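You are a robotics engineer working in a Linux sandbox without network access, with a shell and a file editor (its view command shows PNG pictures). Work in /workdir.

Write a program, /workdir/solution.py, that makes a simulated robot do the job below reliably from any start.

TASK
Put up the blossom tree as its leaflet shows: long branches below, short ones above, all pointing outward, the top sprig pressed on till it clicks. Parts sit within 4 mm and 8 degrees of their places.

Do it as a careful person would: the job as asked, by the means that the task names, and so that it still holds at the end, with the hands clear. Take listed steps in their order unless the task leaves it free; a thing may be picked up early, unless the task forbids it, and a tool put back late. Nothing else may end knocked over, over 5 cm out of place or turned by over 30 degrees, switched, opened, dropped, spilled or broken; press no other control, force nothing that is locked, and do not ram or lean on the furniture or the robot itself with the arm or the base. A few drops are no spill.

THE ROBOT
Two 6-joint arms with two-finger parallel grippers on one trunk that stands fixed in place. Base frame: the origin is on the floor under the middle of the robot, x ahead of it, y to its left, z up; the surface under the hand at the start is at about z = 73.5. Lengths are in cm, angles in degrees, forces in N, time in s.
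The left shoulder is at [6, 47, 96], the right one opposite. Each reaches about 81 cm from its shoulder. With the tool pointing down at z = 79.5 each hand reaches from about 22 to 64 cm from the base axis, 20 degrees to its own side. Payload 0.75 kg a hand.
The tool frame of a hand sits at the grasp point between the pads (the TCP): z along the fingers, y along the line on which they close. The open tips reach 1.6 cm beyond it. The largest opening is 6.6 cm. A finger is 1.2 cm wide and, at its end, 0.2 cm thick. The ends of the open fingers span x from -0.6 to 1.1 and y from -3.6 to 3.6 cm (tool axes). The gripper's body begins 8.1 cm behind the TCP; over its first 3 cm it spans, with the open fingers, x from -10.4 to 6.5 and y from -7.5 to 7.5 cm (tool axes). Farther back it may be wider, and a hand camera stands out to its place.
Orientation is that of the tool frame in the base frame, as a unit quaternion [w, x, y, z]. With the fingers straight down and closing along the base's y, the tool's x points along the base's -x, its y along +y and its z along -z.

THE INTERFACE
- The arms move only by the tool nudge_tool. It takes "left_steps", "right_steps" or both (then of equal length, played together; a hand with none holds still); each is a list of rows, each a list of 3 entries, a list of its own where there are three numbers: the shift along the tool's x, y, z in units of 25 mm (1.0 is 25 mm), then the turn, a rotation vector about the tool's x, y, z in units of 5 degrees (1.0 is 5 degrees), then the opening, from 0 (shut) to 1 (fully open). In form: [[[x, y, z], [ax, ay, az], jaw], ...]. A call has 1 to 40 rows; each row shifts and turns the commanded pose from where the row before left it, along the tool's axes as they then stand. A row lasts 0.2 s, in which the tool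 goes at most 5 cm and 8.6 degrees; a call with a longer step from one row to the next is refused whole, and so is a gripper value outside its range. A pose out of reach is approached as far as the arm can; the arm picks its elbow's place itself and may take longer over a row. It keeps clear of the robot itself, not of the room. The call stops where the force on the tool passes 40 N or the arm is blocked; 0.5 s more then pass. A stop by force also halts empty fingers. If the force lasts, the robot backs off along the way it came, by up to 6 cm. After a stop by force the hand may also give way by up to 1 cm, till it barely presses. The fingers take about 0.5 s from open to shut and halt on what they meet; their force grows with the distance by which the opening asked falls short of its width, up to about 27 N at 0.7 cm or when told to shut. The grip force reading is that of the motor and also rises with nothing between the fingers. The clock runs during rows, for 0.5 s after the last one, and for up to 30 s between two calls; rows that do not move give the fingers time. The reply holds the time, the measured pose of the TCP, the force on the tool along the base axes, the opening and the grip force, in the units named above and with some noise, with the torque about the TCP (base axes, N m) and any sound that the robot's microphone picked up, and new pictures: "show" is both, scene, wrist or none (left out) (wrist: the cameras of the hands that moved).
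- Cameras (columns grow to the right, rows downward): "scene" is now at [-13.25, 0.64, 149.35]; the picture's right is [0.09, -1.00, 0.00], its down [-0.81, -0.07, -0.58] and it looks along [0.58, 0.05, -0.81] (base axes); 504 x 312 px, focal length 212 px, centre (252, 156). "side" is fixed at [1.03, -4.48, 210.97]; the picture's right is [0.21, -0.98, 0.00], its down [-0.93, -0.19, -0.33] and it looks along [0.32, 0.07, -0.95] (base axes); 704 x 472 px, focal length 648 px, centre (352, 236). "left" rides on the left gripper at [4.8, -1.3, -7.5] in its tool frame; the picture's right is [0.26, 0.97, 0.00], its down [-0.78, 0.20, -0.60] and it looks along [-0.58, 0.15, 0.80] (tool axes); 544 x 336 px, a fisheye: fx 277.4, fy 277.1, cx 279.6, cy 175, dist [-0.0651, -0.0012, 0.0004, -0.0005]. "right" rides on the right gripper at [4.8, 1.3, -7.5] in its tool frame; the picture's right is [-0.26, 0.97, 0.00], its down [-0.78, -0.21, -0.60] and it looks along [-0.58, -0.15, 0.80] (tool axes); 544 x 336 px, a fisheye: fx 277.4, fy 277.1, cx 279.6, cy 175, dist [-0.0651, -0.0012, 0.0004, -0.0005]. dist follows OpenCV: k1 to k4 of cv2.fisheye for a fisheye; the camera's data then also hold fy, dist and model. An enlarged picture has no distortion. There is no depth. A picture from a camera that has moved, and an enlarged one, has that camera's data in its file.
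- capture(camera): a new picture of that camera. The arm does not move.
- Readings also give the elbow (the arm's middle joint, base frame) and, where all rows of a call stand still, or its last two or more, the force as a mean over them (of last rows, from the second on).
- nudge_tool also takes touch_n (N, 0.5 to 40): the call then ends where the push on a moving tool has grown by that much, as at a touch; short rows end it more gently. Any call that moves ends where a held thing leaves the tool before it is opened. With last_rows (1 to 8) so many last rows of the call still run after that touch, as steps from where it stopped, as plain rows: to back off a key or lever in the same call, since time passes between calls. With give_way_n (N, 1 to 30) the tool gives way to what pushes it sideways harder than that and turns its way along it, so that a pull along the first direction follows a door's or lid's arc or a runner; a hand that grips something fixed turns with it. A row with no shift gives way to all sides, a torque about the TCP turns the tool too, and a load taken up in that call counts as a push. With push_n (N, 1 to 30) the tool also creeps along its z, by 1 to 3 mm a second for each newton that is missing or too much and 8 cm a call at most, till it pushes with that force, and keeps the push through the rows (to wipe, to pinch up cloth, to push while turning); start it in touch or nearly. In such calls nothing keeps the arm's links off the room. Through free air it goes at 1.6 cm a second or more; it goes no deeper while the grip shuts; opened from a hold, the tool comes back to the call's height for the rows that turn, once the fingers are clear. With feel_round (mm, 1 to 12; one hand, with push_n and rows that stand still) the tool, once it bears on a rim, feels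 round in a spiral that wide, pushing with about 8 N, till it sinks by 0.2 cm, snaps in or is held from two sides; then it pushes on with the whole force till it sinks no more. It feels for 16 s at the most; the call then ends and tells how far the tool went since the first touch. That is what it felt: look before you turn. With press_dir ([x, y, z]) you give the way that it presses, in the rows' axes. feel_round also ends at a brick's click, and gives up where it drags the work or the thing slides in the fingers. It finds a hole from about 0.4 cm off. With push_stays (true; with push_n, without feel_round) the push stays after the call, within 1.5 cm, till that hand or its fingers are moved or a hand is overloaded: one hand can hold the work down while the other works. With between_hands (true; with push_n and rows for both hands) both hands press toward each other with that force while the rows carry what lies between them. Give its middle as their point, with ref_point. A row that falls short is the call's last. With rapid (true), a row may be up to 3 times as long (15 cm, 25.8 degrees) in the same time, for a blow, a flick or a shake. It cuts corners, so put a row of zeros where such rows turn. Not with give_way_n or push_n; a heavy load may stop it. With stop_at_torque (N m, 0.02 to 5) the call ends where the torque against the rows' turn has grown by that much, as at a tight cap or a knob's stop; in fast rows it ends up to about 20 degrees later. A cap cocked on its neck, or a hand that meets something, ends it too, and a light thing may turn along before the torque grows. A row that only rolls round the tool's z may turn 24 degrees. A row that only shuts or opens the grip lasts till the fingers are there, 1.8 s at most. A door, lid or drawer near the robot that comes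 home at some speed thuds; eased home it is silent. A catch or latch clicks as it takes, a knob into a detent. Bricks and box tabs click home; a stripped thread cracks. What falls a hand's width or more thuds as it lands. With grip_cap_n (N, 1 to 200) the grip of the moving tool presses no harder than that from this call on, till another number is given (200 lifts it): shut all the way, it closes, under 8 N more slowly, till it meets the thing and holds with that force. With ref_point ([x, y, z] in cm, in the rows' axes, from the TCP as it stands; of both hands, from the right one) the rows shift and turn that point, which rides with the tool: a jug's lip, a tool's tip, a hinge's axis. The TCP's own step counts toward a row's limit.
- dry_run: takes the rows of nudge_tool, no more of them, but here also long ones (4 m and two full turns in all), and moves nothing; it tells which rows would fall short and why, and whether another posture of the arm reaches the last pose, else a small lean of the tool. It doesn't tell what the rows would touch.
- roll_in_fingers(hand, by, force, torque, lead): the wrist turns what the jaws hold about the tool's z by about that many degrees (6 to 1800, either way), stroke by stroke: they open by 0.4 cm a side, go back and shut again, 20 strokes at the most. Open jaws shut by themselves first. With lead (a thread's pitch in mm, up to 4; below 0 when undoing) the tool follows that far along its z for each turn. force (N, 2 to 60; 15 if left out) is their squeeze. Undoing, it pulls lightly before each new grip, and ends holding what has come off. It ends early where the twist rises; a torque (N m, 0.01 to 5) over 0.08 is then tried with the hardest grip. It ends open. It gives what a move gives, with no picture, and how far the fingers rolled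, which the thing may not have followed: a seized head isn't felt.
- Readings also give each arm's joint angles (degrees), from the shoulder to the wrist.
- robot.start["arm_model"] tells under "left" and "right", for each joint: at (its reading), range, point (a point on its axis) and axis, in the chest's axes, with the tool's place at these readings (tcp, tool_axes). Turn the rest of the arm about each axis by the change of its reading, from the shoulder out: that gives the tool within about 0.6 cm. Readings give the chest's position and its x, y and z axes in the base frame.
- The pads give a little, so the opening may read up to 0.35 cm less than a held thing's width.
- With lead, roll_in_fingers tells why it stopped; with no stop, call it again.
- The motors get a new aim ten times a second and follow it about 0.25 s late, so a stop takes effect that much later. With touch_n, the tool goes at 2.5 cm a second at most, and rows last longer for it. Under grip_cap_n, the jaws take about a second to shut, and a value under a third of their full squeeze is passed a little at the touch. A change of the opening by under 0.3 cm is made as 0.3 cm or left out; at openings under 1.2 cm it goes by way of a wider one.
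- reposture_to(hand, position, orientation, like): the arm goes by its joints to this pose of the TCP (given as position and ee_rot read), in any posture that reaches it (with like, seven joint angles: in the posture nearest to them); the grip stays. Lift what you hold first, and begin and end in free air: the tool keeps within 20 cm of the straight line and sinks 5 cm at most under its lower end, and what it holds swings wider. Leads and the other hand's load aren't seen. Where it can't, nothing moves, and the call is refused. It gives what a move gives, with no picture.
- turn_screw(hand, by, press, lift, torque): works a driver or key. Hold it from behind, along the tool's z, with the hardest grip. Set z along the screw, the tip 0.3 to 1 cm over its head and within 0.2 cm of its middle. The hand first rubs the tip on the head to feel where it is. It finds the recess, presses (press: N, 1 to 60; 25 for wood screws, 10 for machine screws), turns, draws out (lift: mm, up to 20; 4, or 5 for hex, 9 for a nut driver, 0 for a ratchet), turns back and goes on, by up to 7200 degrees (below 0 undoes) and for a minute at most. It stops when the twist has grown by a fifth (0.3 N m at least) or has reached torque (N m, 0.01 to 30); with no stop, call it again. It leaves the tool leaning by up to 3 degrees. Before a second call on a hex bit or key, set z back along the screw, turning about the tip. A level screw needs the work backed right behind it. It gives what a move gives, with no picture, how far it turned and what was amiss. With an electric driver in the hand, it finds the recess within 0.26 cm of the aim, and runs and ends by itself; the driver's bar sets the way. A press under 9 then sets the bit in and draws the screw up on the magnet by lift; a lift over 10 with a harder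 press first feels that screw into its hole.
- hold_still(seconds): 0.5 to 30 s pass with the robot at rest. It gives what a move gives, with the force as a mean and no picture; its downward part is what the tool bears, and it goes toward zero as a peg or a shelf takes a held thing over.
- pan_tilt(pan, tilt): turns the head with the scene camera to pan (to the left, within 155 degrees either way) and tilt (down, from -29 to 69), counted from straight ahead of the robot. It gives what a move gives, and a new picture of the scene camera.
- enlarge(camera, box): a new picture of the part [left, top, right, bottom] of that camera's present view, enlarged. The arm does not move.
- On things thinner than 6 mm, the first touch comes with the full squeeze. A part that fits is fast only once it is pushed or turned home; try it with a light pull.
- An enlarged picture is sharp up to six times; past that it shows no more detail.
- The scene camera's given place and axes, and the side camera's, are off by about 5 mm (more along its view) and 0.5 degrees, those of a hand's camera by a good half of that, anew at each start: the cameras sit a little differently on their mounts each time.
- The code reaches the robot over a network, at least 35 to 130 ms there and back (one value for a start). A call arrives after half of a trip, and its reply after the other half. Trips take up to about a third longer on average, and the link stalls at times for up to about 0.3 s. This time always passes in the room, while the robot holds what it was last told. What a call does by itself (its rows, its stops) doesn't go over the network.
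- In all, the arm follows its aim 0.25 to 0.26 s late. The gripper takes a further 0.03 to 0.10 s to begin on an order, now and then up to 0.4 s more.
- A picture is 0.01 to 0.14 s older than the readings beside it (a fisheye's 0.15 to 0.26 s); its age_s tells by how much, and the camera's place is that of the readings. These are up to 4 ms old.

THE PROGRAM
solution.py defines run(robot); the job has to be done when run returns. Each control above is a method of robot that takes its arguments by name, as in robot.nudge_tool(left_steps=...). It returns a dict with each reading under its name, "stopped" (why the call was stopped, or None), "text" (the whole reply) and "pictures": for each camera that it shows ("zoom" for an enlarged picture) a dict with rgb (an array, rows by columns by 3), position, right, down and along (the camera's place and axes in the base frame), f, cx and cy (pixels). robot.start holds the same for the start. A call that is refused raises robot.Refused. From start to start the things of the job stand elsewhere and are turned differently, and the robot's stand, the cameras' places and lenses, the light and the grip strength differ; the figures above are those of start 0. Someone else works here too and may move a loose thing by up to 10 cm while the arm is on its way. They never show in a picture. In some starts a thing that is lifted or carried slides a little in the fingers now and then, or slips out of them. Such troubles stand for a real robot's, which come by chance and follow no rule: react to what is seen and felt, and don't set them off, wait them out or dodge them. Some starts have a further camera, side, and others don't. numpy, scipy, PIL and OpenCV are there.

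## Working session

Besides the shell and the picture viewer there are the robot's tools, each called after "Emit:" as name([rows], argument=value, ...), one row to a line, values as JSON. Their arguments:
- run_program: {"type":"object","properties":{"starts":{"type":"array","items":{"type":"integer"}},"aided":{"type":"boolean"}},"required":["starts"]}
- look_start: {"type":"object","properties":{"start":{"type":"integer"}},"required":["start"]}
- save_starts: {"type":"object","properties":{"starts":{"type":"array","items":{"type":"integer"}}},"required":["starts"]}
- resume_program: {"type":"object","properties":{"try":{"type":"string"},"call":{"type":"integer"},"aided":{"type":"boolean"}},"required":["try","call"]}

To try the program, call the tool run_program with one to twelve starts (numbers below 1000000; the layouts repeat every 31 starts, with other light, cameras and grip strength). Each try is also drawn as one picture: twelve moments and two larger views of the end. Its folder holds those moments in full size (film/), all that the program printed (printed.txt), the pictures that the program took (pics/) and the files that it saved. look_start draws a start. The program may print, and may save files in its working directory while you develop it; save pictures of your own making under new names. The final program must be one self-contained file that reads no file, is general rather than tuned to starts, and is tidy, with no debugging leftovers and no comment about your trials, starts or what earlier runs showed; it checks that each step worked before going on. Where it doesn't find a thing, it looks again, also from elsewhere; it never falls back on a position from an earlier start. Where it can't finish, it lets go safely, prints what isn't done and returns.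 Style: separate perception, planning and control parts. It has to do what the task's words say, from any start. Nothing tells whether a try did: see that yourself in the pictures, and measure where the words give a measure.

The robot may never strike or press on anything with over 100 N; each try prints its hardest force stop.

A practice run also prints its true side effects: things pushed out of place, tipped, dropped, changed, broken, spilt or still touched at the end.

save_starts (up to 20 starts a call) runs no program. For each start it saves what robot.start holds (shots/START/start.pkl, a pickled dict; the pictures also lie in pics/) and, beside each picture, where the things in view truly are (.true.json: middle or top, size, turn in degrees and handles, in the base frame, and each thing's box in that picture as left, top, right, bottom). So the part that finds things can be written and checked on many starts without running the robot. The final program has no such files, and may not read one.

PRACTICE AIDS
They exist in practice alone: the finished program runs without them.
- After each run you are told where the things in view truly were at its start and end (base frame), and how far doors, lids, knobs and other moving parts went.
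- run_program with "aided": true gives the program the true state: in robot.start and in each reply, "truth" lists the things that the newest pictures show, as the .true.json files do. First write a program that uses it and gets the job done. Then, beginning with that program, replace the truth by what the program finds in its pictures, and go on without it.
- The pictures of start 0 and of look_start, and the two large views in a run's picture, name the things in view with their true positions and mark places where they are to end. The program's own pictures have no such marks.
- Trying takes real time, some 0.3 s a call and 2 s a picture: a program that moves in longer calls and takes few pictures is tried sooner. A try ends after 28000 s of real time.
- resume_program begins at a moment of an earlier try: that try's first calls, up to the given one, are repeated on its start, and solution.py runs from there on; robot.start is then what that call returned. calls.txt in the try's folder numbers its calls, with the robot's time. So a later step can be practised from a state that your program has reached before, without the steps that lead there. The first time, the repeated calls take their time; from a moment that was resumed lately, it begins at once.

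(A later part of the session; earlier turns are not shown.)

```bash
cd /workdir; cat src/f_vision.py src/g_world.py
```

```text
from e_kit import *

# For each paint, with the board at BOARD_TINT: mean and spread of lightness ln(G), warmth ln(R/B) and hue ln(RB/GG),
# then the slopes of warmth on lightness, of hue on lightness and of hue on warmth.
BOARD_TINT = np.array([0.23, -0.37, 4.75])
COLOURS = {
    "bark": (4.08, 0.74, -0.07, 0.27, 0.07, 0.03, -0.14, -0.0, -0.16),
    "peg": (4.49, 0.2, -0.04, 0.24, 0.07, 0.024, -0.19, -0.0, -0.09),
    "bloom": (4.44, 1.72, -1.16, 0.41, 0.19, 0.182, 0.03, -0.15, -0.71),
    "socket": (4.47, 0.42, -0.98, 0.42, 0.15, 0.151, -0.13, 0.04, -0.07),
    "moss": (4.52, 0.55, -0.87, 0.23, 0.12, 0.124, 0.02, -0.05, -0.16),
    "glaze": (4.09, -0.27, 0.24, 0.24, 0.21, 0.045, 0.08, -0.1, -0.15),
    "holder": (4.38, 0.76, -0.14, 0.36, 0.08, 0.034, -0.21, 0.01, -0.23),
    "board": (4.75, 0.6, -0.14, 0.21, 0.05, 0.022, -0.07, -0.03, -0.11),
    "table": (4.03, 0.81, 0.1, 0.23, 0.14, 0.032, -0.39, -0.01, -0.17),
    "finger": (3.52, 0.28, -0.01, 0.37, 0.15, 0.054, -0.18, -0.04, -0.15),
    "paper": (5.19, 0.17, -0.05, 0.22, 0.06, 0.023, -0.1, -0.0, -0.22),
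    "hole": (2.3, 0.6, -0.1, 0.35, 0.5, 0.3, 0, 0, 0),
}
LOOK_ALIKES = {"bark": [("holder", 0.25), ("table", 0.15)], "socket": [("moss", 0.5)], "moss": [("socket", 0.5)], "glaze": [("peg", 0.5), ("paper", 0.5)],
               "peg": [("paper", 0.4)]}
CLOSE_ENOUGH, EDGE_SPACING = 0.045, 3.0


def sample(image, uv):
    uv = uv.astype(np.float32, copy=False)
    return cv2.remap(image, uv[..., 0], uv[..., 1], cv2.INTER_LINEAR, borderMode=cv2.BORDER_REPLICATE)


def tints(rgb):
    L = np.log(rgb.astype(np.float32) + 4)
    return np.stack([L[..., 0] - L[..., 1], L[..., 2] - L[..., 1], L[..., 1]], -1)


def board_tint(rgb):
    """The colour of the board in a picture, or None if it shows little of it."""
    t = tints(cv2.blur(rgb, (5, 5))[::4, ::4]).reshape(-1, 3)
    hue = t[:, 0] + t[:, 1]
    board = (hue < -0.04) & (hue > -0.3) & (t[:, 0] > 0.04) & (t[:, 1] < -0.18) & (t[:, 2] > 4.1)
    return np.median(t[board], 0) if board.mean() > 0.2 else None


class View:
    """A pinhole picture, with the chance of each paint at each pixel."""

    def __init__(self, picture, camera, tint, distance, joints, openings):
        self.camera, self.joints, self.openings = camera, joints, openings
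        self.f, self.centre = picture["f"], np.array([picture["cx"], picture["cy"]]) - 0.5
        self.given = frame(picture["position"], picture["along"], picture["right"])
        self.size, self.scale = np.array(picture["rgb"].shape[1::-1]), self.f / distance
        self.smooth = cv2.GaussianBlur(picture["rgb"].astype(np.float32), (0, 0), 0.8)
        self.shrink = min(0.75, 14 / self.scale)
        small = cv2.resize(self.smooth, None, fx=self.shrink, fy=self.shrink, interpolation=cv2.INTER_AREA)
        r, b, light = np.moveaxis(tints(small) - (tint - BOARD_TINT).astype(np.float32), -1, 0)
        features = light, np.minimum(r - b, 1.8), cv2.GaussianBlur(np.maximum(r + b, -1.3), (0, 0), 0.5)
        chance = {}
        for paint, numbers in COLOURS.items():
            mean, sigma, slope = np.reshape(numbers, (3, 3)).astype(np.float32)
            light, warmth, hue = (x - m for x, m in zip(features, mean))
            miss = sum((x / s) ** 2 for x, s in zip((light, warmth - slope[0] * light, hue - slope[1] * light - slope[2] * warmth), sigma))
            chance[paint] = (1 + miss / 8) ** -5.5 / sigma.prod()
        total = sum(chance.values())
        self.chance = np.array([(chance[paint] + sum(share * chance[twin] for twin, share in LOOK_ALIKES.get(paint, ()))) / total for paint in PAINTS])
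        self.uncover()

    def pixel(self, X):
        return self.centre + self.f * X[..., :2] / np.maximum(X[..., 2:], 1)

    def holds(self, uv, margin=3):
        return ((uv > margin) & (uv < self.size - 1 - margin)).all(-1)

    def layer(self, paint):
        return self.chance[PAINTS.index(paint)]

    def blurred(self, image, cm):
        return cv2.GaussianBlur(image, (0, 0), cm * self.scale * self.shrink)

    def read(self, stack, layer, uv):
        """Values from a stack of maps, each point from its own layer."""
        spot = np.clip((uv + 0.5) * np.float32(self.shrink) - 0.5, 0, np.array(stack.shape[:0:-1], np.float32) - 1)
        spot[..., 1] += layer * stack.shape[1]
        return sample(stack.reshape(-1, stack.shape[2]), spot)

    def depth(self, things, camera, swell=0.0):
        """A rough map of the distance to the things (shape, pose)."""
        depth = np.full(self.chance.shape[1:], 999, np.float32)
        balls = np.concatenate([np.zeros((0, 4))] + [carry(inv(camera) @ T, shape.balls) for shape, T in things])
        balls = balls[balls[:, 2] > balls[:, 3] + 3]
        balls = balls[np.argsort(-balls[:, 2])]
        spots = np.round((self.pixel(balls[:, :3]) + 0.5) * self.shrink - 0.5).astype(int)
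        for spot, (_, _, z, radius) in zip(spots.tolist(), balls):
            cv2.circle(depth, spot, int((radius + swell) * self.f / z * self.shrink), z, -1)
        return depth

    def uncover(self):
        self.covered, self.maps = np.zeros(self.chance.shape[1:], bool), {}

    def cover(self, things, camera, nearer_than=900, swell=0.25):
        """Take the pixels of things already known out of the search."""
        self.covered, self.maps = self.covered | (self.depth(things, camera, swell) < nearer_than), {}

    def evidence(self, blur):
        """Maps of how well each pixel suits a point of each paint of the kit, then a point beside that paint."""
        if blur not in self.maps:
            hidden = self.layer("finger") + 0.6 * self.layer("bloom") + 0.6 * self.layer("hole")
            stack = np.concatenate([np.minimum(2 * self.chance[:KIT_PAINTS] - 1 + hidden, 1), -self.chance[:KIT_PAINTS]])
            stack[PAINTS.index("peg")] += 0.7 * self.layer("holder")
            stack[:, self.covered] = 0
            for image in stack:
                image[...] = self.blurred(image, blur)
            stack[:, [0, -1]] = stack[:, :, [0, -1]] = 0
            self.maps[blur] = stack
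        return self.maps[blur]

    def edges(self, model, T, reach, depth=None):
        """Seek the model's outline near where the pose T puts it: points, edge pixels, normals, found, and not hidden."""
        X, along, outward, paint = model.outline(inv(T)[:3, 3], EDGE_SPACING / self.scale)
        Y = apply(T, X)
        uv = self.pixel(Y)
        keep = self.holds(uv, 5) & (Y[:, 2] > 3)
        if depth is not None and keep.any():
            keep &= self.read(depth[None], 0, uv[None])[0] > Y[:, 2] - 0.3
        X, along, outward, paint, uv = X[keep], along[keep], outward[keep], paint[keep, None], uv[keep]
        if not len(X):
            return X, uv, uv, keep[:0], keep[:0]
        tangent = unit(self.pixel(apply(T, X + 0.01 * along)) - uv)
        normal = tangent[:, ::-1] * [-1, 1]
        out = np.sign(((self.pixel(apply(T, X + 0.01 * outward)) - uv) * normal).sum(1))
        normal *= np.where(out < 0, -1, 1)[:, None]
        reach = round(max(2, reach * self.scale))
        s = np.arange(-reach - 1, reach + 1.01, 0.5)
        spots = uv[:, None] + normal[:, None] * s[:, None]
        profile = sum(sample(self.smooth, spots + k * tangent[:, None]) for k in (-1.5, 0, 1.5)) / 3
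        slope = (profile[:, 2:] - profile[:, :-2]) / (profile.mean((1, 2))[:, None, None] + 10)
        grey = slope.mean(2)
        strength = np.sqrt(grey ** 2 + 4 * ((slope - grey[..., None]) ** 2).sum(2))
        a, b, c, s, spots = strength[:, :-2], strength[:, 1:-1], strength[:, 2:], s[2:-2], spots[:, 2:-2]
        beside = [spots + k * normal[:, None] * max(2.0, 0.1 * self.scale) for k in (-1, 1)]
        inner, outer = (self.read(self.chance, paint, at) for at in beside)
        suits = np.where(out[:, None] == 0, np.minimum(inner, outer), inner * (1 - 0.5 * outer))
        suits = np.where(paint == PAINTS.index("hole"), grey[:, 1:-1] > 0, suits)
        finger, bloom = (np.maximum(*(self.read(self.chance, PAINTS.index(name), at) for at in beside)) for name in ("finger", "bloom"))
        hidden = (finger > 0.5) & (inner < 0.5) | (bloom > 0.5)
        score = ((b > a) & (b >= c) & (b > 0.025) & ~hidden) * np.minimum(b, 0.15) * (0.15 + suits) * np.exp(-(s / reach) ** 2)
        i, k = np.arange(len(X)), score.argmax(1)
        offset = s[k] + 0.25 * np.clip((a - c)[i, k] / np.minimum((a - 2 * b + c)[i, k], -1e-9), -2, 2)
        return X, uv + normal * offset[:, None], normal, (score[i, k] > 0) & (suits[i, k] > 0.08), ~hidden[:, len(s) // 2]


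def edge_terms(view, camera, T, model, marks, reach):
    """Normal equations for the thing's pose from the edge points found; and the lengths (cm) matched and open to view."""
    X, edge, normal, found, open_ = marks
    Y = apply(inv(camera) @ T, X)
    miss = ((view.pixel(Y) - edge) * normal).sum(1) * Y[:, 2] / view.f
    slope = np.c_[normal, -(normal * Y[:, :2]).sum(1) / Y[:, 2]] @ camera[:3, :3].T
    J = np.c_[slope, np.cross((X - model.shape.middle) @ T[:3, :3].T, slope)]
    length, blur = EDGE_SPACING / view.scale, 1 / view.scale
    weight = found * length / (0.02 ** 2 + (0.3 * blur) ** 2) / (1 + (miss / max(0.4 * reach, 0.8 * blur)) ** 2) ** 2
    matched = found & open_ & (np.abs(miss) < max(CLOSE_ENOUGH, 0.8 * blur))
    return (J.T * weight) @ J, (J.T * weight) @ miss, length * np.array([matched.sum(), open_.sum()])


def snap(model, shots, T, depths, reaches=(0.45, 0.3, 0.2, 0.12, 0.08)):
    """Pull a pose onto the edges in the shots (view, camera pose); also gives the lengths matched and open to view."""
    tether, total = np.diag(spread(0.2, 5) ** -2), np.zeros(6)
    for reach in reaches:
        marks = [view.edges(model, inv(camera) @ T, reach, depth) for (view, camera), depth in zip(shots, depths)]
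        for _ in range(2):
            H, g, lengths = map(sum, zip(*(edge_terms(view, camera, T, model, m, reach) for (view, camera), m in zip(shots, marks))))
            step = -np.linalg.solve(H + tether, g + tether @ total)
            T, total = moved(T, step, apply(T, model.shape.middle)), total + step
    return T, lengths / len(shots)


def agreement(model, shots, T, blur):
    """How well (cm2) the colours in the shots suit the model at each pose of a stack."""
    points, layers, weights = model.looks
    total = np.zeros(len(T))
    for view, camera in shots:
        for first in range(0, len(T), 2000):
            M = (inv(camera) @ T[first:first + 2000]).astype(np.float32)
            toward = -(apply(M, [model.shape.middle]) @ M[:, :3, :3])[:, 0]
            side = (toward @ model.SIDES.T).argmax(1)
            X = points[side] @ np.swapaxes(M[:, :3, :3], 1, 2) + M[:, None, :3, 3]
            uv = view.centre.astype(np.float32) + np.float32(view.f) * X[..., :2] / np.maximum(X[..., 2:], 1)
            total[first:first + 2000] += view.read(view.evidence(blur), layers[side], uv).sum(1) * weights[side]
    return total / len(shots)


def jiggle(T, about, steps):
    """Each pose shifted and turned, about a point of the thing, by its row of steps."""
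    out, pivot = T.copy(), apply(T, [about])[:, 0]
    out[:, :3, :3] = rot(steps[:, 3:]) @ T[:, :3, :3]
    out[:, :3, 3] = pivot + steps[:, :3] - out[:, :3, :3] @ about
    return out


def distinct(model, T, score, count, gap):
    """The best poses that differ from each other."""
    order = np.argsort(-score)[:40 * count]
    marks = apply(T[order], model.shape.middle + 4 * np.eye(3) - 1).reshape(len(order), -1)
    kept, open_ = [], np.ones(len(order), bool)
    while open_.any() and len(kept) < count:
        kept.append(open_.argmax())
        open_ &= np.abs(marks - marks[kept[-1]]).max(1) > gap
    return order[kept]


def climb(model, shots, T, prior, stride=spread(0.5, 9), keep=24):
    """From a stack of guesses to the few poses, best first, that the colours and the prior like most."""
    score = agreement(model, shots, T, 0.4) + prior(T)
    for size, blur, count in ((1, 0.4, keep), (0.7, 0.4, keep), (0.5, 0.15, keep // 2), (0.3, 0.15, keep // 3), (0.2, 0.15, 5), (0.12, 0.15, 4)):
        T = T[distinct(model, T, score, count, 1.2)]
        for _ in range(2):
            steps = RANDOM.normal(size=(len(T), 40, 6)) * stride * size
            steps[:, 0] = 0
            tried = jiggle(np.repeat(T, 40, 0), model.shape.middle, steps.reshape(-1, 6))
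            scores = (agreement(model, shots, tried, blur) + prior(tried)).reshape(len(T), 40)
            T, score = tried.reshape(-1, 40, 4, 4)[np.arange(len(T)), scores.argmax(1)], scores.max(1)
    order = distinct(model, T, score, 4, 1.2)
    return T[order], score[order]


@lru_cache(maxsize=None)
def all_turns():
    """Orientations about 14 degrees apart."""
    poles = np.array([frame(np.zeros(3), z, [0.6, 0.7, 0.1]) for z in sphere_points(200)])
    return (poles[:, None] @ np.array([turn(2, a) for a in np.arange(0, 360, 15)])).reshape(-1, 4, 4)


def patches(shots, paint, X, size, count):
    """The points, among X, round which the shots show most of a paint."""
    share = np.ones(len(X))
    for view, camera in shots:
        uv = view.pixel(apply(inv(camera), X))
        dense = view.blurred(np.where(view.covered, np.float32(0.06), view.layer(paint) + 0.1 * view.layer("finger")), size)
        value = np.concatenate([view.read(dense[None], 0, part[None])[0] for part in np.array_split(uv, 1 + len(X) // 30000)])
        share *= np.where(view.holds(uv), value, 0.08)
    share, found = share ** (1 / len(shots)), []
    while len(found) < count and share.max() > 0.14:
        found.append(X[share.argmax()])
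        share[np.linalg.norm((X - found[-1]) * [1, 1, 0.6], axis=1) < 2.4 * size] = 0
    return found
from f_vision import *

SHOT_SLACK = spread(0.03, 0.1)
TABLE = Shape([block([0, -40, TABLE_TOP - BOARD_TOP - 5], [36, 90, 5]), block([45, 0, 40], [12, 120, 60])])
ROBOT = Shape([block([-12, 0, 70], [30, 70, 13.5]), block([-10, 0, 110], [12, 18, 40], 2)])


def twists(F, point):
    """How a point moves and turns for each small step of the frame F along and about its own axes."""
    R = F[:3, :3]
    return np.block([[R, np.cross(R.T, point - F[:3, 3]).T], [np.zeros((3, 3)), R]])


class Body:
    """One thing of the kit, lying in the room or held in a hand."""

    def __init__(self, model):
        self.model, self.hand, self.sure, self.failures = model, None, False, 0


class Belief:
    """An extended Kalman filter over the joints' offsets, the cameras' mounts and the things' poses."""

    def __init__(self):
        self.value, self.cov = {}, np.zeros((0, 0))
        for hand in HANDS:
            self.put(("joints", hand), np.zeros(6), np.radians([1.5, 1.5, 1.5, 2.5, 2.5, 2.5]))
            self.put(hand, np.eye(4), spread(0.3, 0.4))
        self.put("scene", np.eye(4), spread([0.5, 0.5, 1.0], 0.5))

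    def copy(self):
        twin = Belief.__new__(Belief)
        twin.value, twin.cov = dict(self.value), self.cov.copy()
        return twin

    def span(self, key):
        first = 6 * list(self.value).index(key)
        return slice(first, first + 6)

    def put(self, key, value, sigma):
        """Set a part of the state anew; a body's doubt is about its middle, in the axes of the room or of its hand."""
        if key not in self.value:
            self.cov = np.pad(self.cov, (0, 6))
        self.value[key] = value
        at = self.span(key)
        self.cov[at], self.cov[:, at] = 0, 0
        self.loosen(key, sigma)

    def loosen(self, key, sigma, pivot=None):
        """Add doubt; a body may turn about a point of its own."""
        at, L = self.span(key), np.eye(6)
        if pivot is not None:
            L = twists(pose(p=apply(self.value[key], pivot)), apply(self.value[key], key.model.shape.middle))
        self.cov[at, at] += (L * np.square(sigma)) @ L.T

    def drop(self, key):
        at = self.span(key)
        self.cov = np.delete(np.delete(self.cov, at, 0), at, 1)
        del self.value[key]

    def nudge(self, step):
        for key, s in zip(list(self.value), step.reshape(-1, 6)):
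            T = self.value[key]
            if isinstance(key, Body):
                self.value[key] = moved(T, s, apply(T, key.model.shape.middle))
            else:
                self.value[key] = T + s if T.ndim == 1 else T @ pose(rot(s[3:]), s[:3])

    def tool(self, hand, joints):
        return forward(hand, joints[hand] + self.value["joints", hand])

    def camera(self, view):
        base = self.tool(view.camera, view.joints) @ camera_mount(view.camera) if view.camera in HANDS else view.given
        return base @ self.value[view.camera] @ self.value.get(view, np.eye(4))

    def place(self, body, joints):
        return self.value[body] if body.hand is None else self.tool(body.hand, joints) @ self.value[body]

    def swing(self, body, joints, point):
        """How a point that rides on the body moves and turns in the room with each part of the state."""
        middle, A = apply(self.place(body, joints), body.model.shape.middle), np.zeros((6, len(self.cov)))
        A[:, self.span(body)] = twists(pose(self.tool(body.hand, joints)[:3, :3] if body.hand else None, middle), point)
        if body.hand:
            A[:, self.span(("joints", body.hand))] = jacobian(body.hand, joints[body.hand] + self.value["joints", body.hand], point)
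        return A

    def sway(self, view, body):
        """The same for the body's middle as the view's camera sees it."""
        middle = apply(self.place(body, view.joints), body.model.shape.middle)
        A = self.swing(body, view.joints, middle)
        for key in (view.camera, view):
            if key in self.value:
                A[:, self.span(key)] = -twists(self.camera(view), middle)
        if view.camera in HANDS:
            A[:, self.span(("joints", view.camera))] -= jacobian(view.camera, view.joints[view.camera] + self.value["joints", view.camera], middle)
        return A

    def hand_to(self, body, hand, joints):
        """From now on the body rides in that hand, or rests in the room."""
        T, at = self.place(body, joints), self.span(body)
        middle, F = apply(T, body.model.shape.middle), np.eye(len(self.cov))
        F[at] = self.swing(body, joints, middle)
        if hand:
            tool = self.tool(hand, joints)
            F[at, self.span(("joints", hand))] -= jacobian(hand, joints[hand] + self.value["joints", hand], middle)
            F[at], T = np.kron(np.eye(2), tool[:3, :3].T) @ F[at], inv(tool) @ T
        self.value[body], self.cov, body.hand = T, F @ self.cov @ F.T, hand
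        self.loosen(body, spread(0.02, 0.1))

    def trace(self, pairs, guesses, reaches=(0.2, 0.12, 0.08)):
        """Fit outlines for pairs of (view, body, depth map of what may hide it), starting from guessed poses of the bodies.

        Returns the new belief, and for each pair the lengths of edge matched and open to view."""
        new = self.copy()
        views = list(dict.fromkeys(pair[0] for pair in pairs))
        for view in views:
            new.put(view, np.eye(4), SHOT_SLACK)
        prior, total = np.linalg.inv(new.cov), np.zeros(len(new.cov))
        for reach in (None, *reaches):
            marks = [reach and view.edges(body.model, inv(new.camera(view)) @ new.place(body, view.joints), reach, depth) for view, body, depth in pairs]
            for _ in range(3):
                H, g, lengths = prior.copy(), prior @ total, []
                for (view, body, _), mark in zip(pairs, marks):
                    camera, T = new.camera(view), new.place(body, view.joints)
                    if reach:
                        h, slope, length = edge_terms(view, camera, T, body.model, mark, reach)
                        lengths.append(length)
                    else:
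                        goal, middle = camera @ inv(self.camera(view)) @ guesses[body], body.model.shape.middle
                        h = np.diag(spread(0.02, 0.2) ** -2)
                        slope = h @ np.r_[apply(T, middle) - apply(goal, middle), rotvec(T[:3, :3] @ goal[:3, :3].T)]
                    A = new.sway(view, body)
                    H, g = H + A.T @ h @ A, g + A.T @ slope
                step = -np.linalg.solve(H, g)
                new.nudge(step)
                total += step
        new.cov, new.surprise = np.linalg.inv(H), total @ prior @ total
        for view in views:
            new.drop(view)
        return new, np.array(lengths)


class Room:
    """All that is known: the belief, the things, how far the tree is built, and the arms' latest readings."""

    def __init__(self):
        self.belief, self.joints, self.openings = Belief(), {}, {}
        self.board, self.pot, self.trunk = Body(BOARD), Body(POT), Body(TRUNK)
        self.parts, self.mounted, self.planted = [], {}, False

    def known(self, body):
        return body in self.belief.value

    def place(self, body):
        return self.belief.place(body, self.joints)

    def posture(self, hand):
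        return self.joints[hand] + self.belief.value["joints", hand]

    def tool(self, hand):
        return forward(hand, self.posture(hand))

    def load(self, hand):
        return next((body for body in [self.trunk] + self.parts if body.hand == hand), None)

    def forget(self, body):
        if self.known(body):
            self.belief.drop(body)
        body.hand, body.sure, self.parts = None, False, [part for part in self.parts if part is not body]

    def things(self, without=(), joints=None):
        """Shapes and poses of the kit."""
        bodies = [body for body in [self.pot, self.trunk] + self.parts if self.known(body) and body not in without]
        things = [(body.model.shape, self.belief.place(body, joints or self.joints)) for body in bodies]
        if self.known(self.trunk) and "mounted" not in without:
            things += [(PLACES[index][0].shape, self.place(self.trunk) @ seat) for index, seat in self.mounted.items()]
        return things

    def furniture(self):
        board = self.place(self.board)
        return [(BOARD.shape, board), (LEAFLET, board), (TABLE, board), (ROBOT, np.eye(4))]

    def hands(self, hands=HANDS, joints=None, openings=None):
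        return [(gripper((openings or self.openings)[hand]), self.belief.tool(hand, joints or self.joints)) for hand in hands]

    def limbs(self, hands=HANDS):
        return self.hands(hands) + [(arm_shape(hand, self.posture(hand)), np.eye(4)) for hand in hands]

    def obstacles(self, hand, without=()):
        return self.things([self.load(hand), *without]) + self.furniture() + self.limbs([OTHER[hand]])

    def floor_gap(self, model, T):
        """Height of the lowest point over the board or the table, for each pose of a stack."""
        balls = carry(inv(self.place(self.board)) @ T, model.shape.balls)
        on_board = (np.abs(balls[..., :2]) < BOARD_HALF).all(-1)
        return (balls[..., 2] - balls[..., 3] + np.where(on_board, 0, BOARD_TOP - TABLE_TOP)).min(-1)
```

```bash
cd /workdir; cat src/j_eyes.py src/h_motion.py
```

```text
from g_world import *

HEAD_PAN, HEAD_TILT, TILE = -3, 50, (105, 65)
GOOD_MATCH = 0.55
LEAST_EDGE = {"pot": 25, "trunk": 20, "long": 4.5, "short": 4.0, "sprig": 2.5}
AT_REST = spread([0.06, 0.06, 0.03], 0.6)


class Eyes:
    """Takes pictures, and finds and follows the things of the kit in them."""

    def __init__(self, robot, room):
        self.robot, self.room = robot, room
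        self.lenses = {camera: robot.start["pictures"][camera] for camera in HANDS}
        self.lenses["scene"] = robot.pan_tilt(pan=HEAD_PAN, tilt=HEAD_TILT)["pictures"]["scene"]
        self.tints = {camera: [] for camera in self.lenses}

    def eye(self, camera):
        lens, room = self.lenses[camera], self.room
        base = room.tool(camera) @ camera_mount(camera) if camera in HANDS else frame(lens["position"], lens["along"], lens["right"])
        return base @ room.belief.value[camera]

    def spots(self, camera, points):
        """Where points lie in the camera's plain picture."""
        lens, X = self.lenses[camera], apply(inv(self.eye(camera)), points)
        radius = np.hypot(X[:, 0], X[:, 1]) + 1e-9
        angle = np.minimum(np.arctan2(radius, X[:, 2]), 1.4)
        bent = angle * (1 + lens["dist"][0] * angle ** 2 + lens["dist"][1] * angle ** 4) if camera in HANDS else np.tan(angle)
        return [lens["cx"], lens["cy"]] + X[:, :2] * (lens["f"] * bent / radius)[:, None]

    def enlarge(self, camera, box):
        return self.robot.enlarge(camera=camera, box=[int(edge) for edge in box])["pictures"]["zoom"]

    def view(self, camera, picture, distance):
        tint = board_tint(picture["rgb"])
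        self.tints[camera] += [] if tint is None else [tint]
        tint = np.median(self.tints[camera] or self.tints["scene"] or [BOARD_TINT], 0)
        return View(picture, camera, tint, distance, dict(self.room.joints), dict(self.room.openings))

    def shoot(self, camera, centre, radius):
        """An enlarged view of a ball of the room, in a list; empty if the camera does not face it."""
        eye, size = self.eye(camera), np.array(self.lenses[camera]["rgb"].shape[1::-1])
        distance = apply(inv(eye), centre)[2]
        if distance < 3:
            return []
        spots = self.spots(camera, apply(frame(centre, centre - eye[:3, 3], eye[:3, 0]), circle(radius, 0)))
        rim = [60, 0] if camera in HANDS else [0, 0]
        low, high = np.maximum(spots.min(0), rim), np.minimum(spots.max(0), size - rim)
        if (high - low).min() < 20:
            return []
        return [self.view(camera, self.enlarge(camera, np.r_[low, high]), distance)]

    def panorama(self):
        """The whole table in one sharp view, joined from enlarged tiles of the scene camera."""
        spots = self.spots("scene", grid([22, 82], [-48, 40], [74, 84]))
        low, high = np.maximum(spots.min(0), 0), np.minimum(spots.max(0), self.lenses["scene"]["rgb"].shape[1::-1])
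        corners = grid(*[np.linspace(a, b - size, int(np.ceil((b - a) / (size - 1)))).astype(int) for a, b, size in zip(low, high, TILE)])
        tiles = [self.enlarge("scene", np.r_[corner, corner + TILE]) for corner in corners]
        centres = np.array([[tile["cx"], tile["cy"]] for tile in tiles])
        centre = centres.max(0)
        size = (centre - centres.min(0) + tiles[0]["rgb"].shape[1::-1]).astype(int)
        rgb = np.zeros((size[1], size[0], 3), np.uint8)
        for tile, offset in zip(tiles, centre - centres):
            cv2.warpAffine(tile["rgb"], np.c_[np.eye(2), offset], size.tolist(), rgb, cv2.INTER_LINEAR, cv2.BORDER_TRANSPARENT)
        return self.view("scene", {**tiles[0], "rgb": rgb, "cx": centre[0], "cy": centre[1]}, 98)

    def shots(self, views):
        return [(view, self.room.belief.camera(view)) for view in views]

    def screens(self, view, without):
        """What may stand in front of a thing in this view."""
        return self.room.things(without, view.joints) + self.room.hands(HANDS, view.joints, view.openings)

    def depths(self, views, without):
        return [view.depth(self.screens(view, without), camera, -0.05) for view, camera in self.shots(views)]

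    def best_fit(self, views, guesses, depths, prior=None):
        """Of guesses (model, pose), the one whose edges and colours suit best: score, model, pose, and edge lengths."""
        shots, fits = self.shots(views), []
        for model, T in guesses:
            T, (matched, open_) = snap(model, shots, T, depths)
            score = agreement(model, shots, T[None], 0.15)[0] + 0.5 * matched - 0.15 * open_ + (prior or self.gravity(model))(T[None])[0]
            fits.append((score, model, T, np.array([matched, open_])))
        return max(fits, key=lambda fit: fit[0])

    def near(self, belief, views, body, depths):
        """The best pose for a body within its doubt."""
        model, T = body.model, belief.place(body, views[-1].joints)
        middle, A = apply(T, model.shape.middle), belief.sway(views[-1], body)
        doubt = A @ belief.cov @ A.T + np.diag(spread(0.06, 0.4) ** 2)
        firmness = np.linalg.inv(doubt)

        def prior(poses):
            d = np.c_[apply(poses, [model.shape.middle])[:, 0] - middle, rotvec(poses[:, :3, :3] @ T[:3, :3].T)]
            return -0.4 * np.sqrt(np.einsum("ni,ij,nj->n", d, firmness, d) + 4)

        fit = self.best_fit(views, [(model, T)], depths, prior)
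        if fit[3][0] < 0.78 * fit[3][1]:
            for view, camera in self.shots(views):
                view.uncover()
                view.cover(self.screens(view, [body]), camera, apply(inv(camera), middle)[2] - 1, -0.05)
            steps = RANDOM.multivariate_normal(np.zeros(6), doubt, 2000) * RANDOM.uniform(0, 2, (2000, 1))
            poses = jiggle(np.repeat(T[None], len(steps), 0), model.shape.middle, steps)
            poses, _ = climb(model, self.shots(views), poses, prior, np.minimum(np.sqrt(np.diag(doubt)), spread(0.5, 9)), 15)
            fit = max(fit, self.best_fit(views, [(model, guess) for guess in poses[:3]], depths, prior), key=lambda fit: fit[0])
        return fit[2]

    def observe(self, views, *bodies):
        """Refine the poses of bodies from views; returns those that were found where they were thought to be."""
        room = self.room
        if not views:
            return []
        depths = {body: self.depths(views, [body]) for body in bodies}
        guesses = {body: self.near(room.belief, views, body, depths[body]) for body in bodies}
        pairs = [(view, body, depth) for body in bodies for view, depth in zip(views, depths[body])]
        while pairs:
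            belief, lengths = room.belief.trace(pairs, guesses)
            self.report(pairs, lengths, belief)
            good = (lengths[:, 0] > 0.35 * lengths[:, 1]) & (lengths[:, 0] > 1)
            for body in bodies:
                own = np.array([pair[1] is body for pair in pairs])
                matched, open_ = lengths[own].sum(0)
                good &= ~own | (matched > max(GOOD_MATCH * open_, LEAST_EDGE[body.model.name]))
            if good.all():
                room.belief = belief
                break
            pairs = [pair for pair, keep in zip(pairs, good) if keep]
        return [body for body in bodies if any(pair[1] is body for pair in pairs)]

    def report(self, pairs, lengths, belief):
        pass

    def find_board(self, view):
        t, (x, y) = np.linspace(-1, 1, 14), BOARD_HALF
        rim = np.r_[np.c_[np.full(14, -x), y * t], np.c_[25 * t - 6, np.full(14, y)], np.c_[25 * t - 6, np.full(14, -y)]]
        outward = np.repeat([[-1, 0], [0, 1], [0, -1]], 14, 0)
        X = np.r_[np.c_[rim - outward, np.zeros(len(rim))], np.c_[rim + 1.2 * outward, np.full(len(rim), TABLE_TOP - BOARD_TOP)]]
        poses = upright(grid(np.arange(46, 76, 0.7), np.arange(-22, 16, 0.7), [BOARD_TOP], np.arange(-7.5, 8, 1.5)))
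        contrast = view.blurred(view.layer("board") - view.layer("table") - view.layer("bark"), 0.7)
        seen = view.read(contrast[None], 0, view.pixel(apply(inv(self.room.belief.camera(view)) @ poses, X)))
        score = seen[:, :len(rim)].mean(1) - seen[:, len(rim):].mean(1)
        if score.max() > 0.6:
            board, T = self.room.board, poses[score.argmax()]
            self.room.belief.put(board, T, spread([1, 1, 0.02], [0.02, 0.02, 1]))
            self.room.belief, _ = self.room.belief.trace([(view, board, None)], {board: T}, (1, 0.6, 0.3, 0.2))

    def field(self, heights):
        """Points of a grid over the board and the table round it, outside the leaflet."""
        X = grid(np.arange(-37, 22, 0.5), np.arange(-48, 45, 0.5), heights)
        return apply(self.room.place(self.room.board), X[(X[:, 0] < 10) | (np.abs(X[:, 1]) > 21)])

    def resting(self, model, turns, spot, eye):
        """Poses that rest on the board with the model's coloured part where the eye sees the spot."""
        T, balls, heart = turns.copy(), carry(turns, model.shape.balls), apply(turns, [model.heart])[:, 0]
        height = BOARD_TOP - 0.2 - (balls[..., 2] - balls[..., 3]).min(-1) + heart[:, 2]
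        T[:, :3, 3] = eye + (spot - eye) * ((height - eye[2]) / (spot[2] - eye[2]))[:, None] - heart
        return T

    def gravity(self, model):
        def prior(T):
            gap = 0 * T[:, 0, 0] if model is TRUNK and self.room.planted else self.room.floor_gap(model, T)
            return -3 * np.maximum(-gap - 0.3, 0) - 1.5 * np.maximum(gap - 0.3, 0)
        return prior

    def clear_known(self, views, without=()):
        for view, camera in self.shots(views):
            view.uncover()
            view.cover(self.screens(view, without) + [(LEAFLET, self.room.place(self.room.board))], camera)

    def adopt(self, views, body, fit, sigma):
        """Take a fitted pose for the body's, if its edges bear that out."""
        _, body.model, T, (matched, open_) = fit
        self.room.belief.put(body, T, sigma)
        return matched > GOOD_MATCH * open_ and bool(self.observe(views, body))

    def find_pot(self, views):
        pot, shots = self.room.pot, self.shots(views)
        self.room.forget(pot)
        self.clear_known(views)
        for spot in patches(shots, "moss", self.field([MOSS_TOP]), 3, 2):
            around = np.arange(-3, 3.1, 0.5)
            poses = upright(grid(spot[0] + around, spot[1] + around, [BOARD_TOP], np.arange(-45, 45, 5)))
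            poses, _ = climb(POT, shots, poses, lambda T: 0, spread([0.5, 0.5, 0], [0, 0, 6]), 15)
            fit = self.best_fit(views, [(POT, T) for T in poses[:2]], self.depths(views, [pot]))
            level = upright([[*fit[2][:2, 3], BOARD_TOP, yaw_of(fit[2])]])[0]
            if self.adopt(views, pot, (0, POT, level, fit[3]), spread([0.6, 0.6, 0.03], [0.1, 0.1, 4])):
                return
        self.room.forget(pot)

    def find_trunk(self, views):
        room, shots = self.room, self.shots(views)
        room.forget(room.trunk)
        self.clear_known(views)
        standing = np.array([turn(2, yaw) for yaw in range(0, 360, 8)])
        if room.planted and room.known(room.pot):
            poses = room.place(room.pot) @ np.array([turn(2, 90 * k) @ TRUNK_SEAT for k in range(4)])
        else:
            spots = patches(shots, "socket", self.field([3, 6, 9, 12] if len(views) > 1 else [8]), 0.7, 7)
            if not spots:
                return
            spot, around = np.median(spots, 0), np.arange(-4, 4.1, 1)
            poses = []
            for turns, offsets in ((standing, around), (all_turns()[np.abs(all_turns()[:, 2, 2]) < 0.6], around[1::2])):
                resting = self.resting(TRUNK, turns, spot, shots[0][1][:3, 3])
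                poses += list(climb(TRUNK, shots, np.concatenate([shift(x, y) @ resting for x, y in grid(offsets, offsets)]), self.gravity(TRUNK))[0][:2])
            poses = [climb(TRUNK, shots, (T @ turn(2, 90 * k))[None], self.gravity(TRUNK), keep=6)[0][0] for T in poses for k in range(4)]
            poses = np.array(poses)[np.argsort(-agreement(TRUNK, shots, np.array(poses), 0.15))[:5]]
        fit = self.best_fit(views, [(TRUNK, T) for T in poses], self.depths(views, [room.trunk, "mounted"]))
        if not self.adopt(views, room.trunk, fit, spread(0.5, 4)):
            room.forget(room.trunk)

    def part_guesses(self, views, spot):
        """For each kind of part, likely poses with its blossoms at the spot."""
        shots, guesses = self.shots(views), []
        for model in (LONG, SHORT, SPRIG):
            poses = self.resting(model, all_turns(), spot, shots[0][1][:3, 3])
            if len(views) > 1:
                hanging = all_turns().copy()
                hanging[:, :3, 3] = spot - apply(hanging, [model.heart])[:, 0]
                poses = np.r_[poses, hanging]
            guesses += [(model, T) for T in climb(model, shots, poses, self.gravity(model))[0][:3]]
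            if model is not SPRIG:
                stands = self.room.place(self.room.board) @ STANDS
                score = agreement(model, shots, stands, 0.4) - 99 * (np.linalg.norm(apply(stands, [model.heart])[:, 0] - spot, axis=1) > 8)
                guesses += [(model, stands[score.argmax()])] * int(score.max() > 0)
        return guesses

    def find_parts(self, views):
        """Add the branches and the sprig that the views show and that are not known yet."""
        room, shots = self.room, self.shots(views)
        for _ in range(2):
            self.clear_known(views)
            spots = patches(shots, "bloom", self.field([1, 2.5, 4, 5.5] if len(views) > 1 else [2]), 1.5, 12)
            depths = self.depths(views, [])
            fits = [self.best_fit(views, self.part_guesses(views, spot), depths) for spot in spots]
            for _, model, T, (matched, open_) in sorted(fits, key=lambda fit: -fit[0]):
                if agreement(model, shots, T[None], 0.15)[0] > 1.5:
                    room.parts.append(Body(model))
                    room.belief.put(room.parts[-1], T, spread(0.4, 5))
                    room.parts[-1].match = matched / max(open_, 1)
                    for view, camera in shots:
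                        view.cover([(model.shape, T)], camera)

    def identify(self, views, body):
        """Settle, from close views, what a loose part is and how it lies; False if there is none."""
        room, spot = self.room, apply(self.room.place(body), body.model.heart)
        self.clear_known(views, [body])
        guesses = [(body.model, self.near(room.belief, views, body, self.depths(views, [body])))]
        fit = self.best_fit(views, guesses, self.depths(views, [body]))
        if fit[3][0] < max(0.72 * fit[3][1], 2 * LEAST_EDGE[body.model.name]) or not body.sure:
            self.clear_known(views, [body])
            around = np.arange(-4, 4.1, 0.5)
            for found in patches(self.shots(views), "bloom", spot + grid(around, around, around), 1.3, 1):
                guesses += self.part_guesses(views, found)
            fit = self.best_fit(views, guesses, self.depths(views, [body]))
        body.sure = self.adopt(views, body, fit, spread(0.5, 8))
        return body.sure
from e_kit import *

SAFE_GAP = 2.0
LEVERS = np.array([50.0, 45.0, 40.0, 14.0, 20.0, 10.0])


class Setback(Exception):
    """A step did not go as planned; the job goes on from a fresh look."""


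def travel(a, b):
    """Rough length, in cm, of the move between two sets of joint angles."""
    return np.linalg.norm((np.asarray(b) - a) * LEVERS, axis=-1)


class Reach:
    """One arm, with what it carries, among obstacles."""

    def __init__(self, hand, things, opening, load=None, bounds=None):
        self.hand, self.things, self.bounds = hand, things, bounds
        self.shape = gripper(hand, opening)
        self.balls = self.shape.balls if load is None else np.r_[self.shape.balls, load]
        self.rear = self.balls[(self.balls[:, 2] > -14) & (np.hypot(*self.balls[:, :2].T) > 4.5)]

    def tool_gap(self, T, enough=SAFE_GAP):
        return clearance(self.things, carry(T, self.balls), enough)

    def arm_gap(self, q, enough=SAFE_GAP):
        links, rear = arm_balls(self.hand, q), carry(forward(self.hand, q), self.rear)
        between = np.linalg.norm(links[..., :-1, None, :3] - rear[..., None, :, :3], axis=-1)
        own = (between - links[..., :-1, None, 3] - rear[..., None, :, 3]).min((-1, -2))
        return np.minimum(clearance(self.things, links, enough), own)

    def gap(self, q, enough=SAFE_GAP):
        T = forward(self.hand, q)
        gap = np.minimum(self.tool_gap(T, enough), self.arm_gap(q, enough))
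        return gap if self.bounds is None else np.minimum(gap, self.bounds(T))

    def route(self, start, goal):
        """Joint-space waypoints from start to goal that keep clear of everything."""
        ends = np.array([start, goal])
        floors = self.gap(ends) - 0.1

        def free(a, b):
            if (min(abs(a[4]), abs(b[4])) < 0.2 or a[4] * b[4] < 0) and abs(a[3] - b[3]) > 0.2 + 1.6 * abs(a[4] - b[4]):
                return False
            q = np.linspace(a, b, 2 + int(travel(a, b) / 1.5))
            need = np.minimum(SAFE_GAP - 0.01, (floors + 0.1 * travel(q[:, None], ends)).min(1))
            return all((self.gap(q[part]) >= need[part]).all() for part in (slice(2, None, 5), slice(None)) if len(q[part]))

        if free(start, goal):
            return [start, goal]
        raised = [nearest_posture(self.hand, shift(z=up) @ forward(self.hand, q) @ shift(z=-back), q)
                  for up, back in ((6, 4), (0, 8), (14, 6), (10, 14)) for q in ends]
        trees = [[(start, None)], [(goal, None)]]
        for attempt in range(400):
            if attempt < len(raised):
                side, target = attempt % 2, raised[attempt]
            else:
                side = attempt % 2
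                centre = raised[RANDOM.integers(len(raised))] if attempt % 3 else np.mean(raised[-2:], 0)
                target = centre + RANDOM.normal(size=6) * RANDOM.choice([3, 8, 16]) / LEVERS
            if not in_range(target) or self.gap(target) < min(SAFE_GAP - 0.01, floors[side] + 0.5):
                continue
            links = [None, None]
            for s in (side, 1 - side):
                order = np.argsort(travel(np.array([node[0] for node in trees[s]]), target))
                links[s] = next((trees[s][i] for i in order[:2] if free(trees[s][i][0], target)), None)
            if links[0] and links[1]:
                return straighten(lineage(links[0])[::-1] + [target] + lineage(links[1]), free)
            for s in (0, 1):
                if links[s]:
                    trees[s].append((target, links[s]))
        return None

    def viewpoints(self, now, points, scenery, used=(), distance=(15, 24), rise=(25, 85), count=2500):
        """Postures, best first, from which the hand's camera sees the points, and from a new side."""
        target, mount = points.mean(0), camera_mount(self.hand)
        toward = (spin(2, RANDOM.uniform(-np.pi, np.pi, count)) @ spin(1, np.radians(RANDOM.uniform(*rise, count))))
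        C = np.tile(np.eye(4), (count, 1, 1))
        C[:, :3, :3] = (toward @ spin(1, np.pi / 2) @ spin(2, RANDOM.uniform(-np.pi, np.pi, count))
                        @ spin(0, RANDOM.uniform(-0.45, 0.15, count)) @ spin(1, RANDOM.uniform(-0.35, 0.35, count)))
        C[:, :3, 3] = target - toward[..., 0] * RANDOM.uniform(*distance, (count, 1))
        q = inverse(self.hand, C @ inv(mount)).reshape(-1, 6)
        side = np.repeat(-toward[..., 0], 2, 0)
        cost = travel(now, q) / 60 + 0.5 * (np.abs(q[:, 4]) < 0.3)
        for direction in used:
            cost += 3 * np.maximum(0.9 - np.arccos(np.clip(side @ direction, -1, 1)), 0)
        order = np.flatnonzero(in_range(q))
        order, found = order[np.argsort(cost[order])], []
        for part in np.array_split(order, 1 + len(order) // 150):
            found += list(part[self.gap(q[part]) > SAFE_GAP - 0.01]) if len(part) else []
            if len(found) >= 70:
                break
        if not found:
            return []
        T = forward(self.hand, q[found])
        seen = in_sight(scenery, (T @ mount)[:, :3, 3], points) & in_sight([(self.shape, np.eye(4))], mount[:3, 3], apply(inv(T), points))
        return list(q[found][np.argsort(cost[found] - 4 * seen.mean(1))[:4]])


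def lineage(node):
    return [] if node is None else [node[0]] + lineage(node[1])


def straighten(path, free):
    for last in range(len(path) - 1, 1, -1):
        if free(path[0], path[last]):
            return [path[0]] + straighten(path[last:], free)
    return path if len(path) < 3 else [path[0]] + straighten(path[1:], free)


def line(hand, q, goal, step=0.6):
    """Joint angles along the straight way of the tool from the posture q to the pose goal."""
    T = forward(hand, q)
    far, angle = apart(T, goal)
    path = [q]
    for t in np.linspace(0, 1, 2 + int(max(far / step, angle / 3)))[1:]:
        path.append(nearest_posture(hand, blend(T, goal, t), path[-1]))
```

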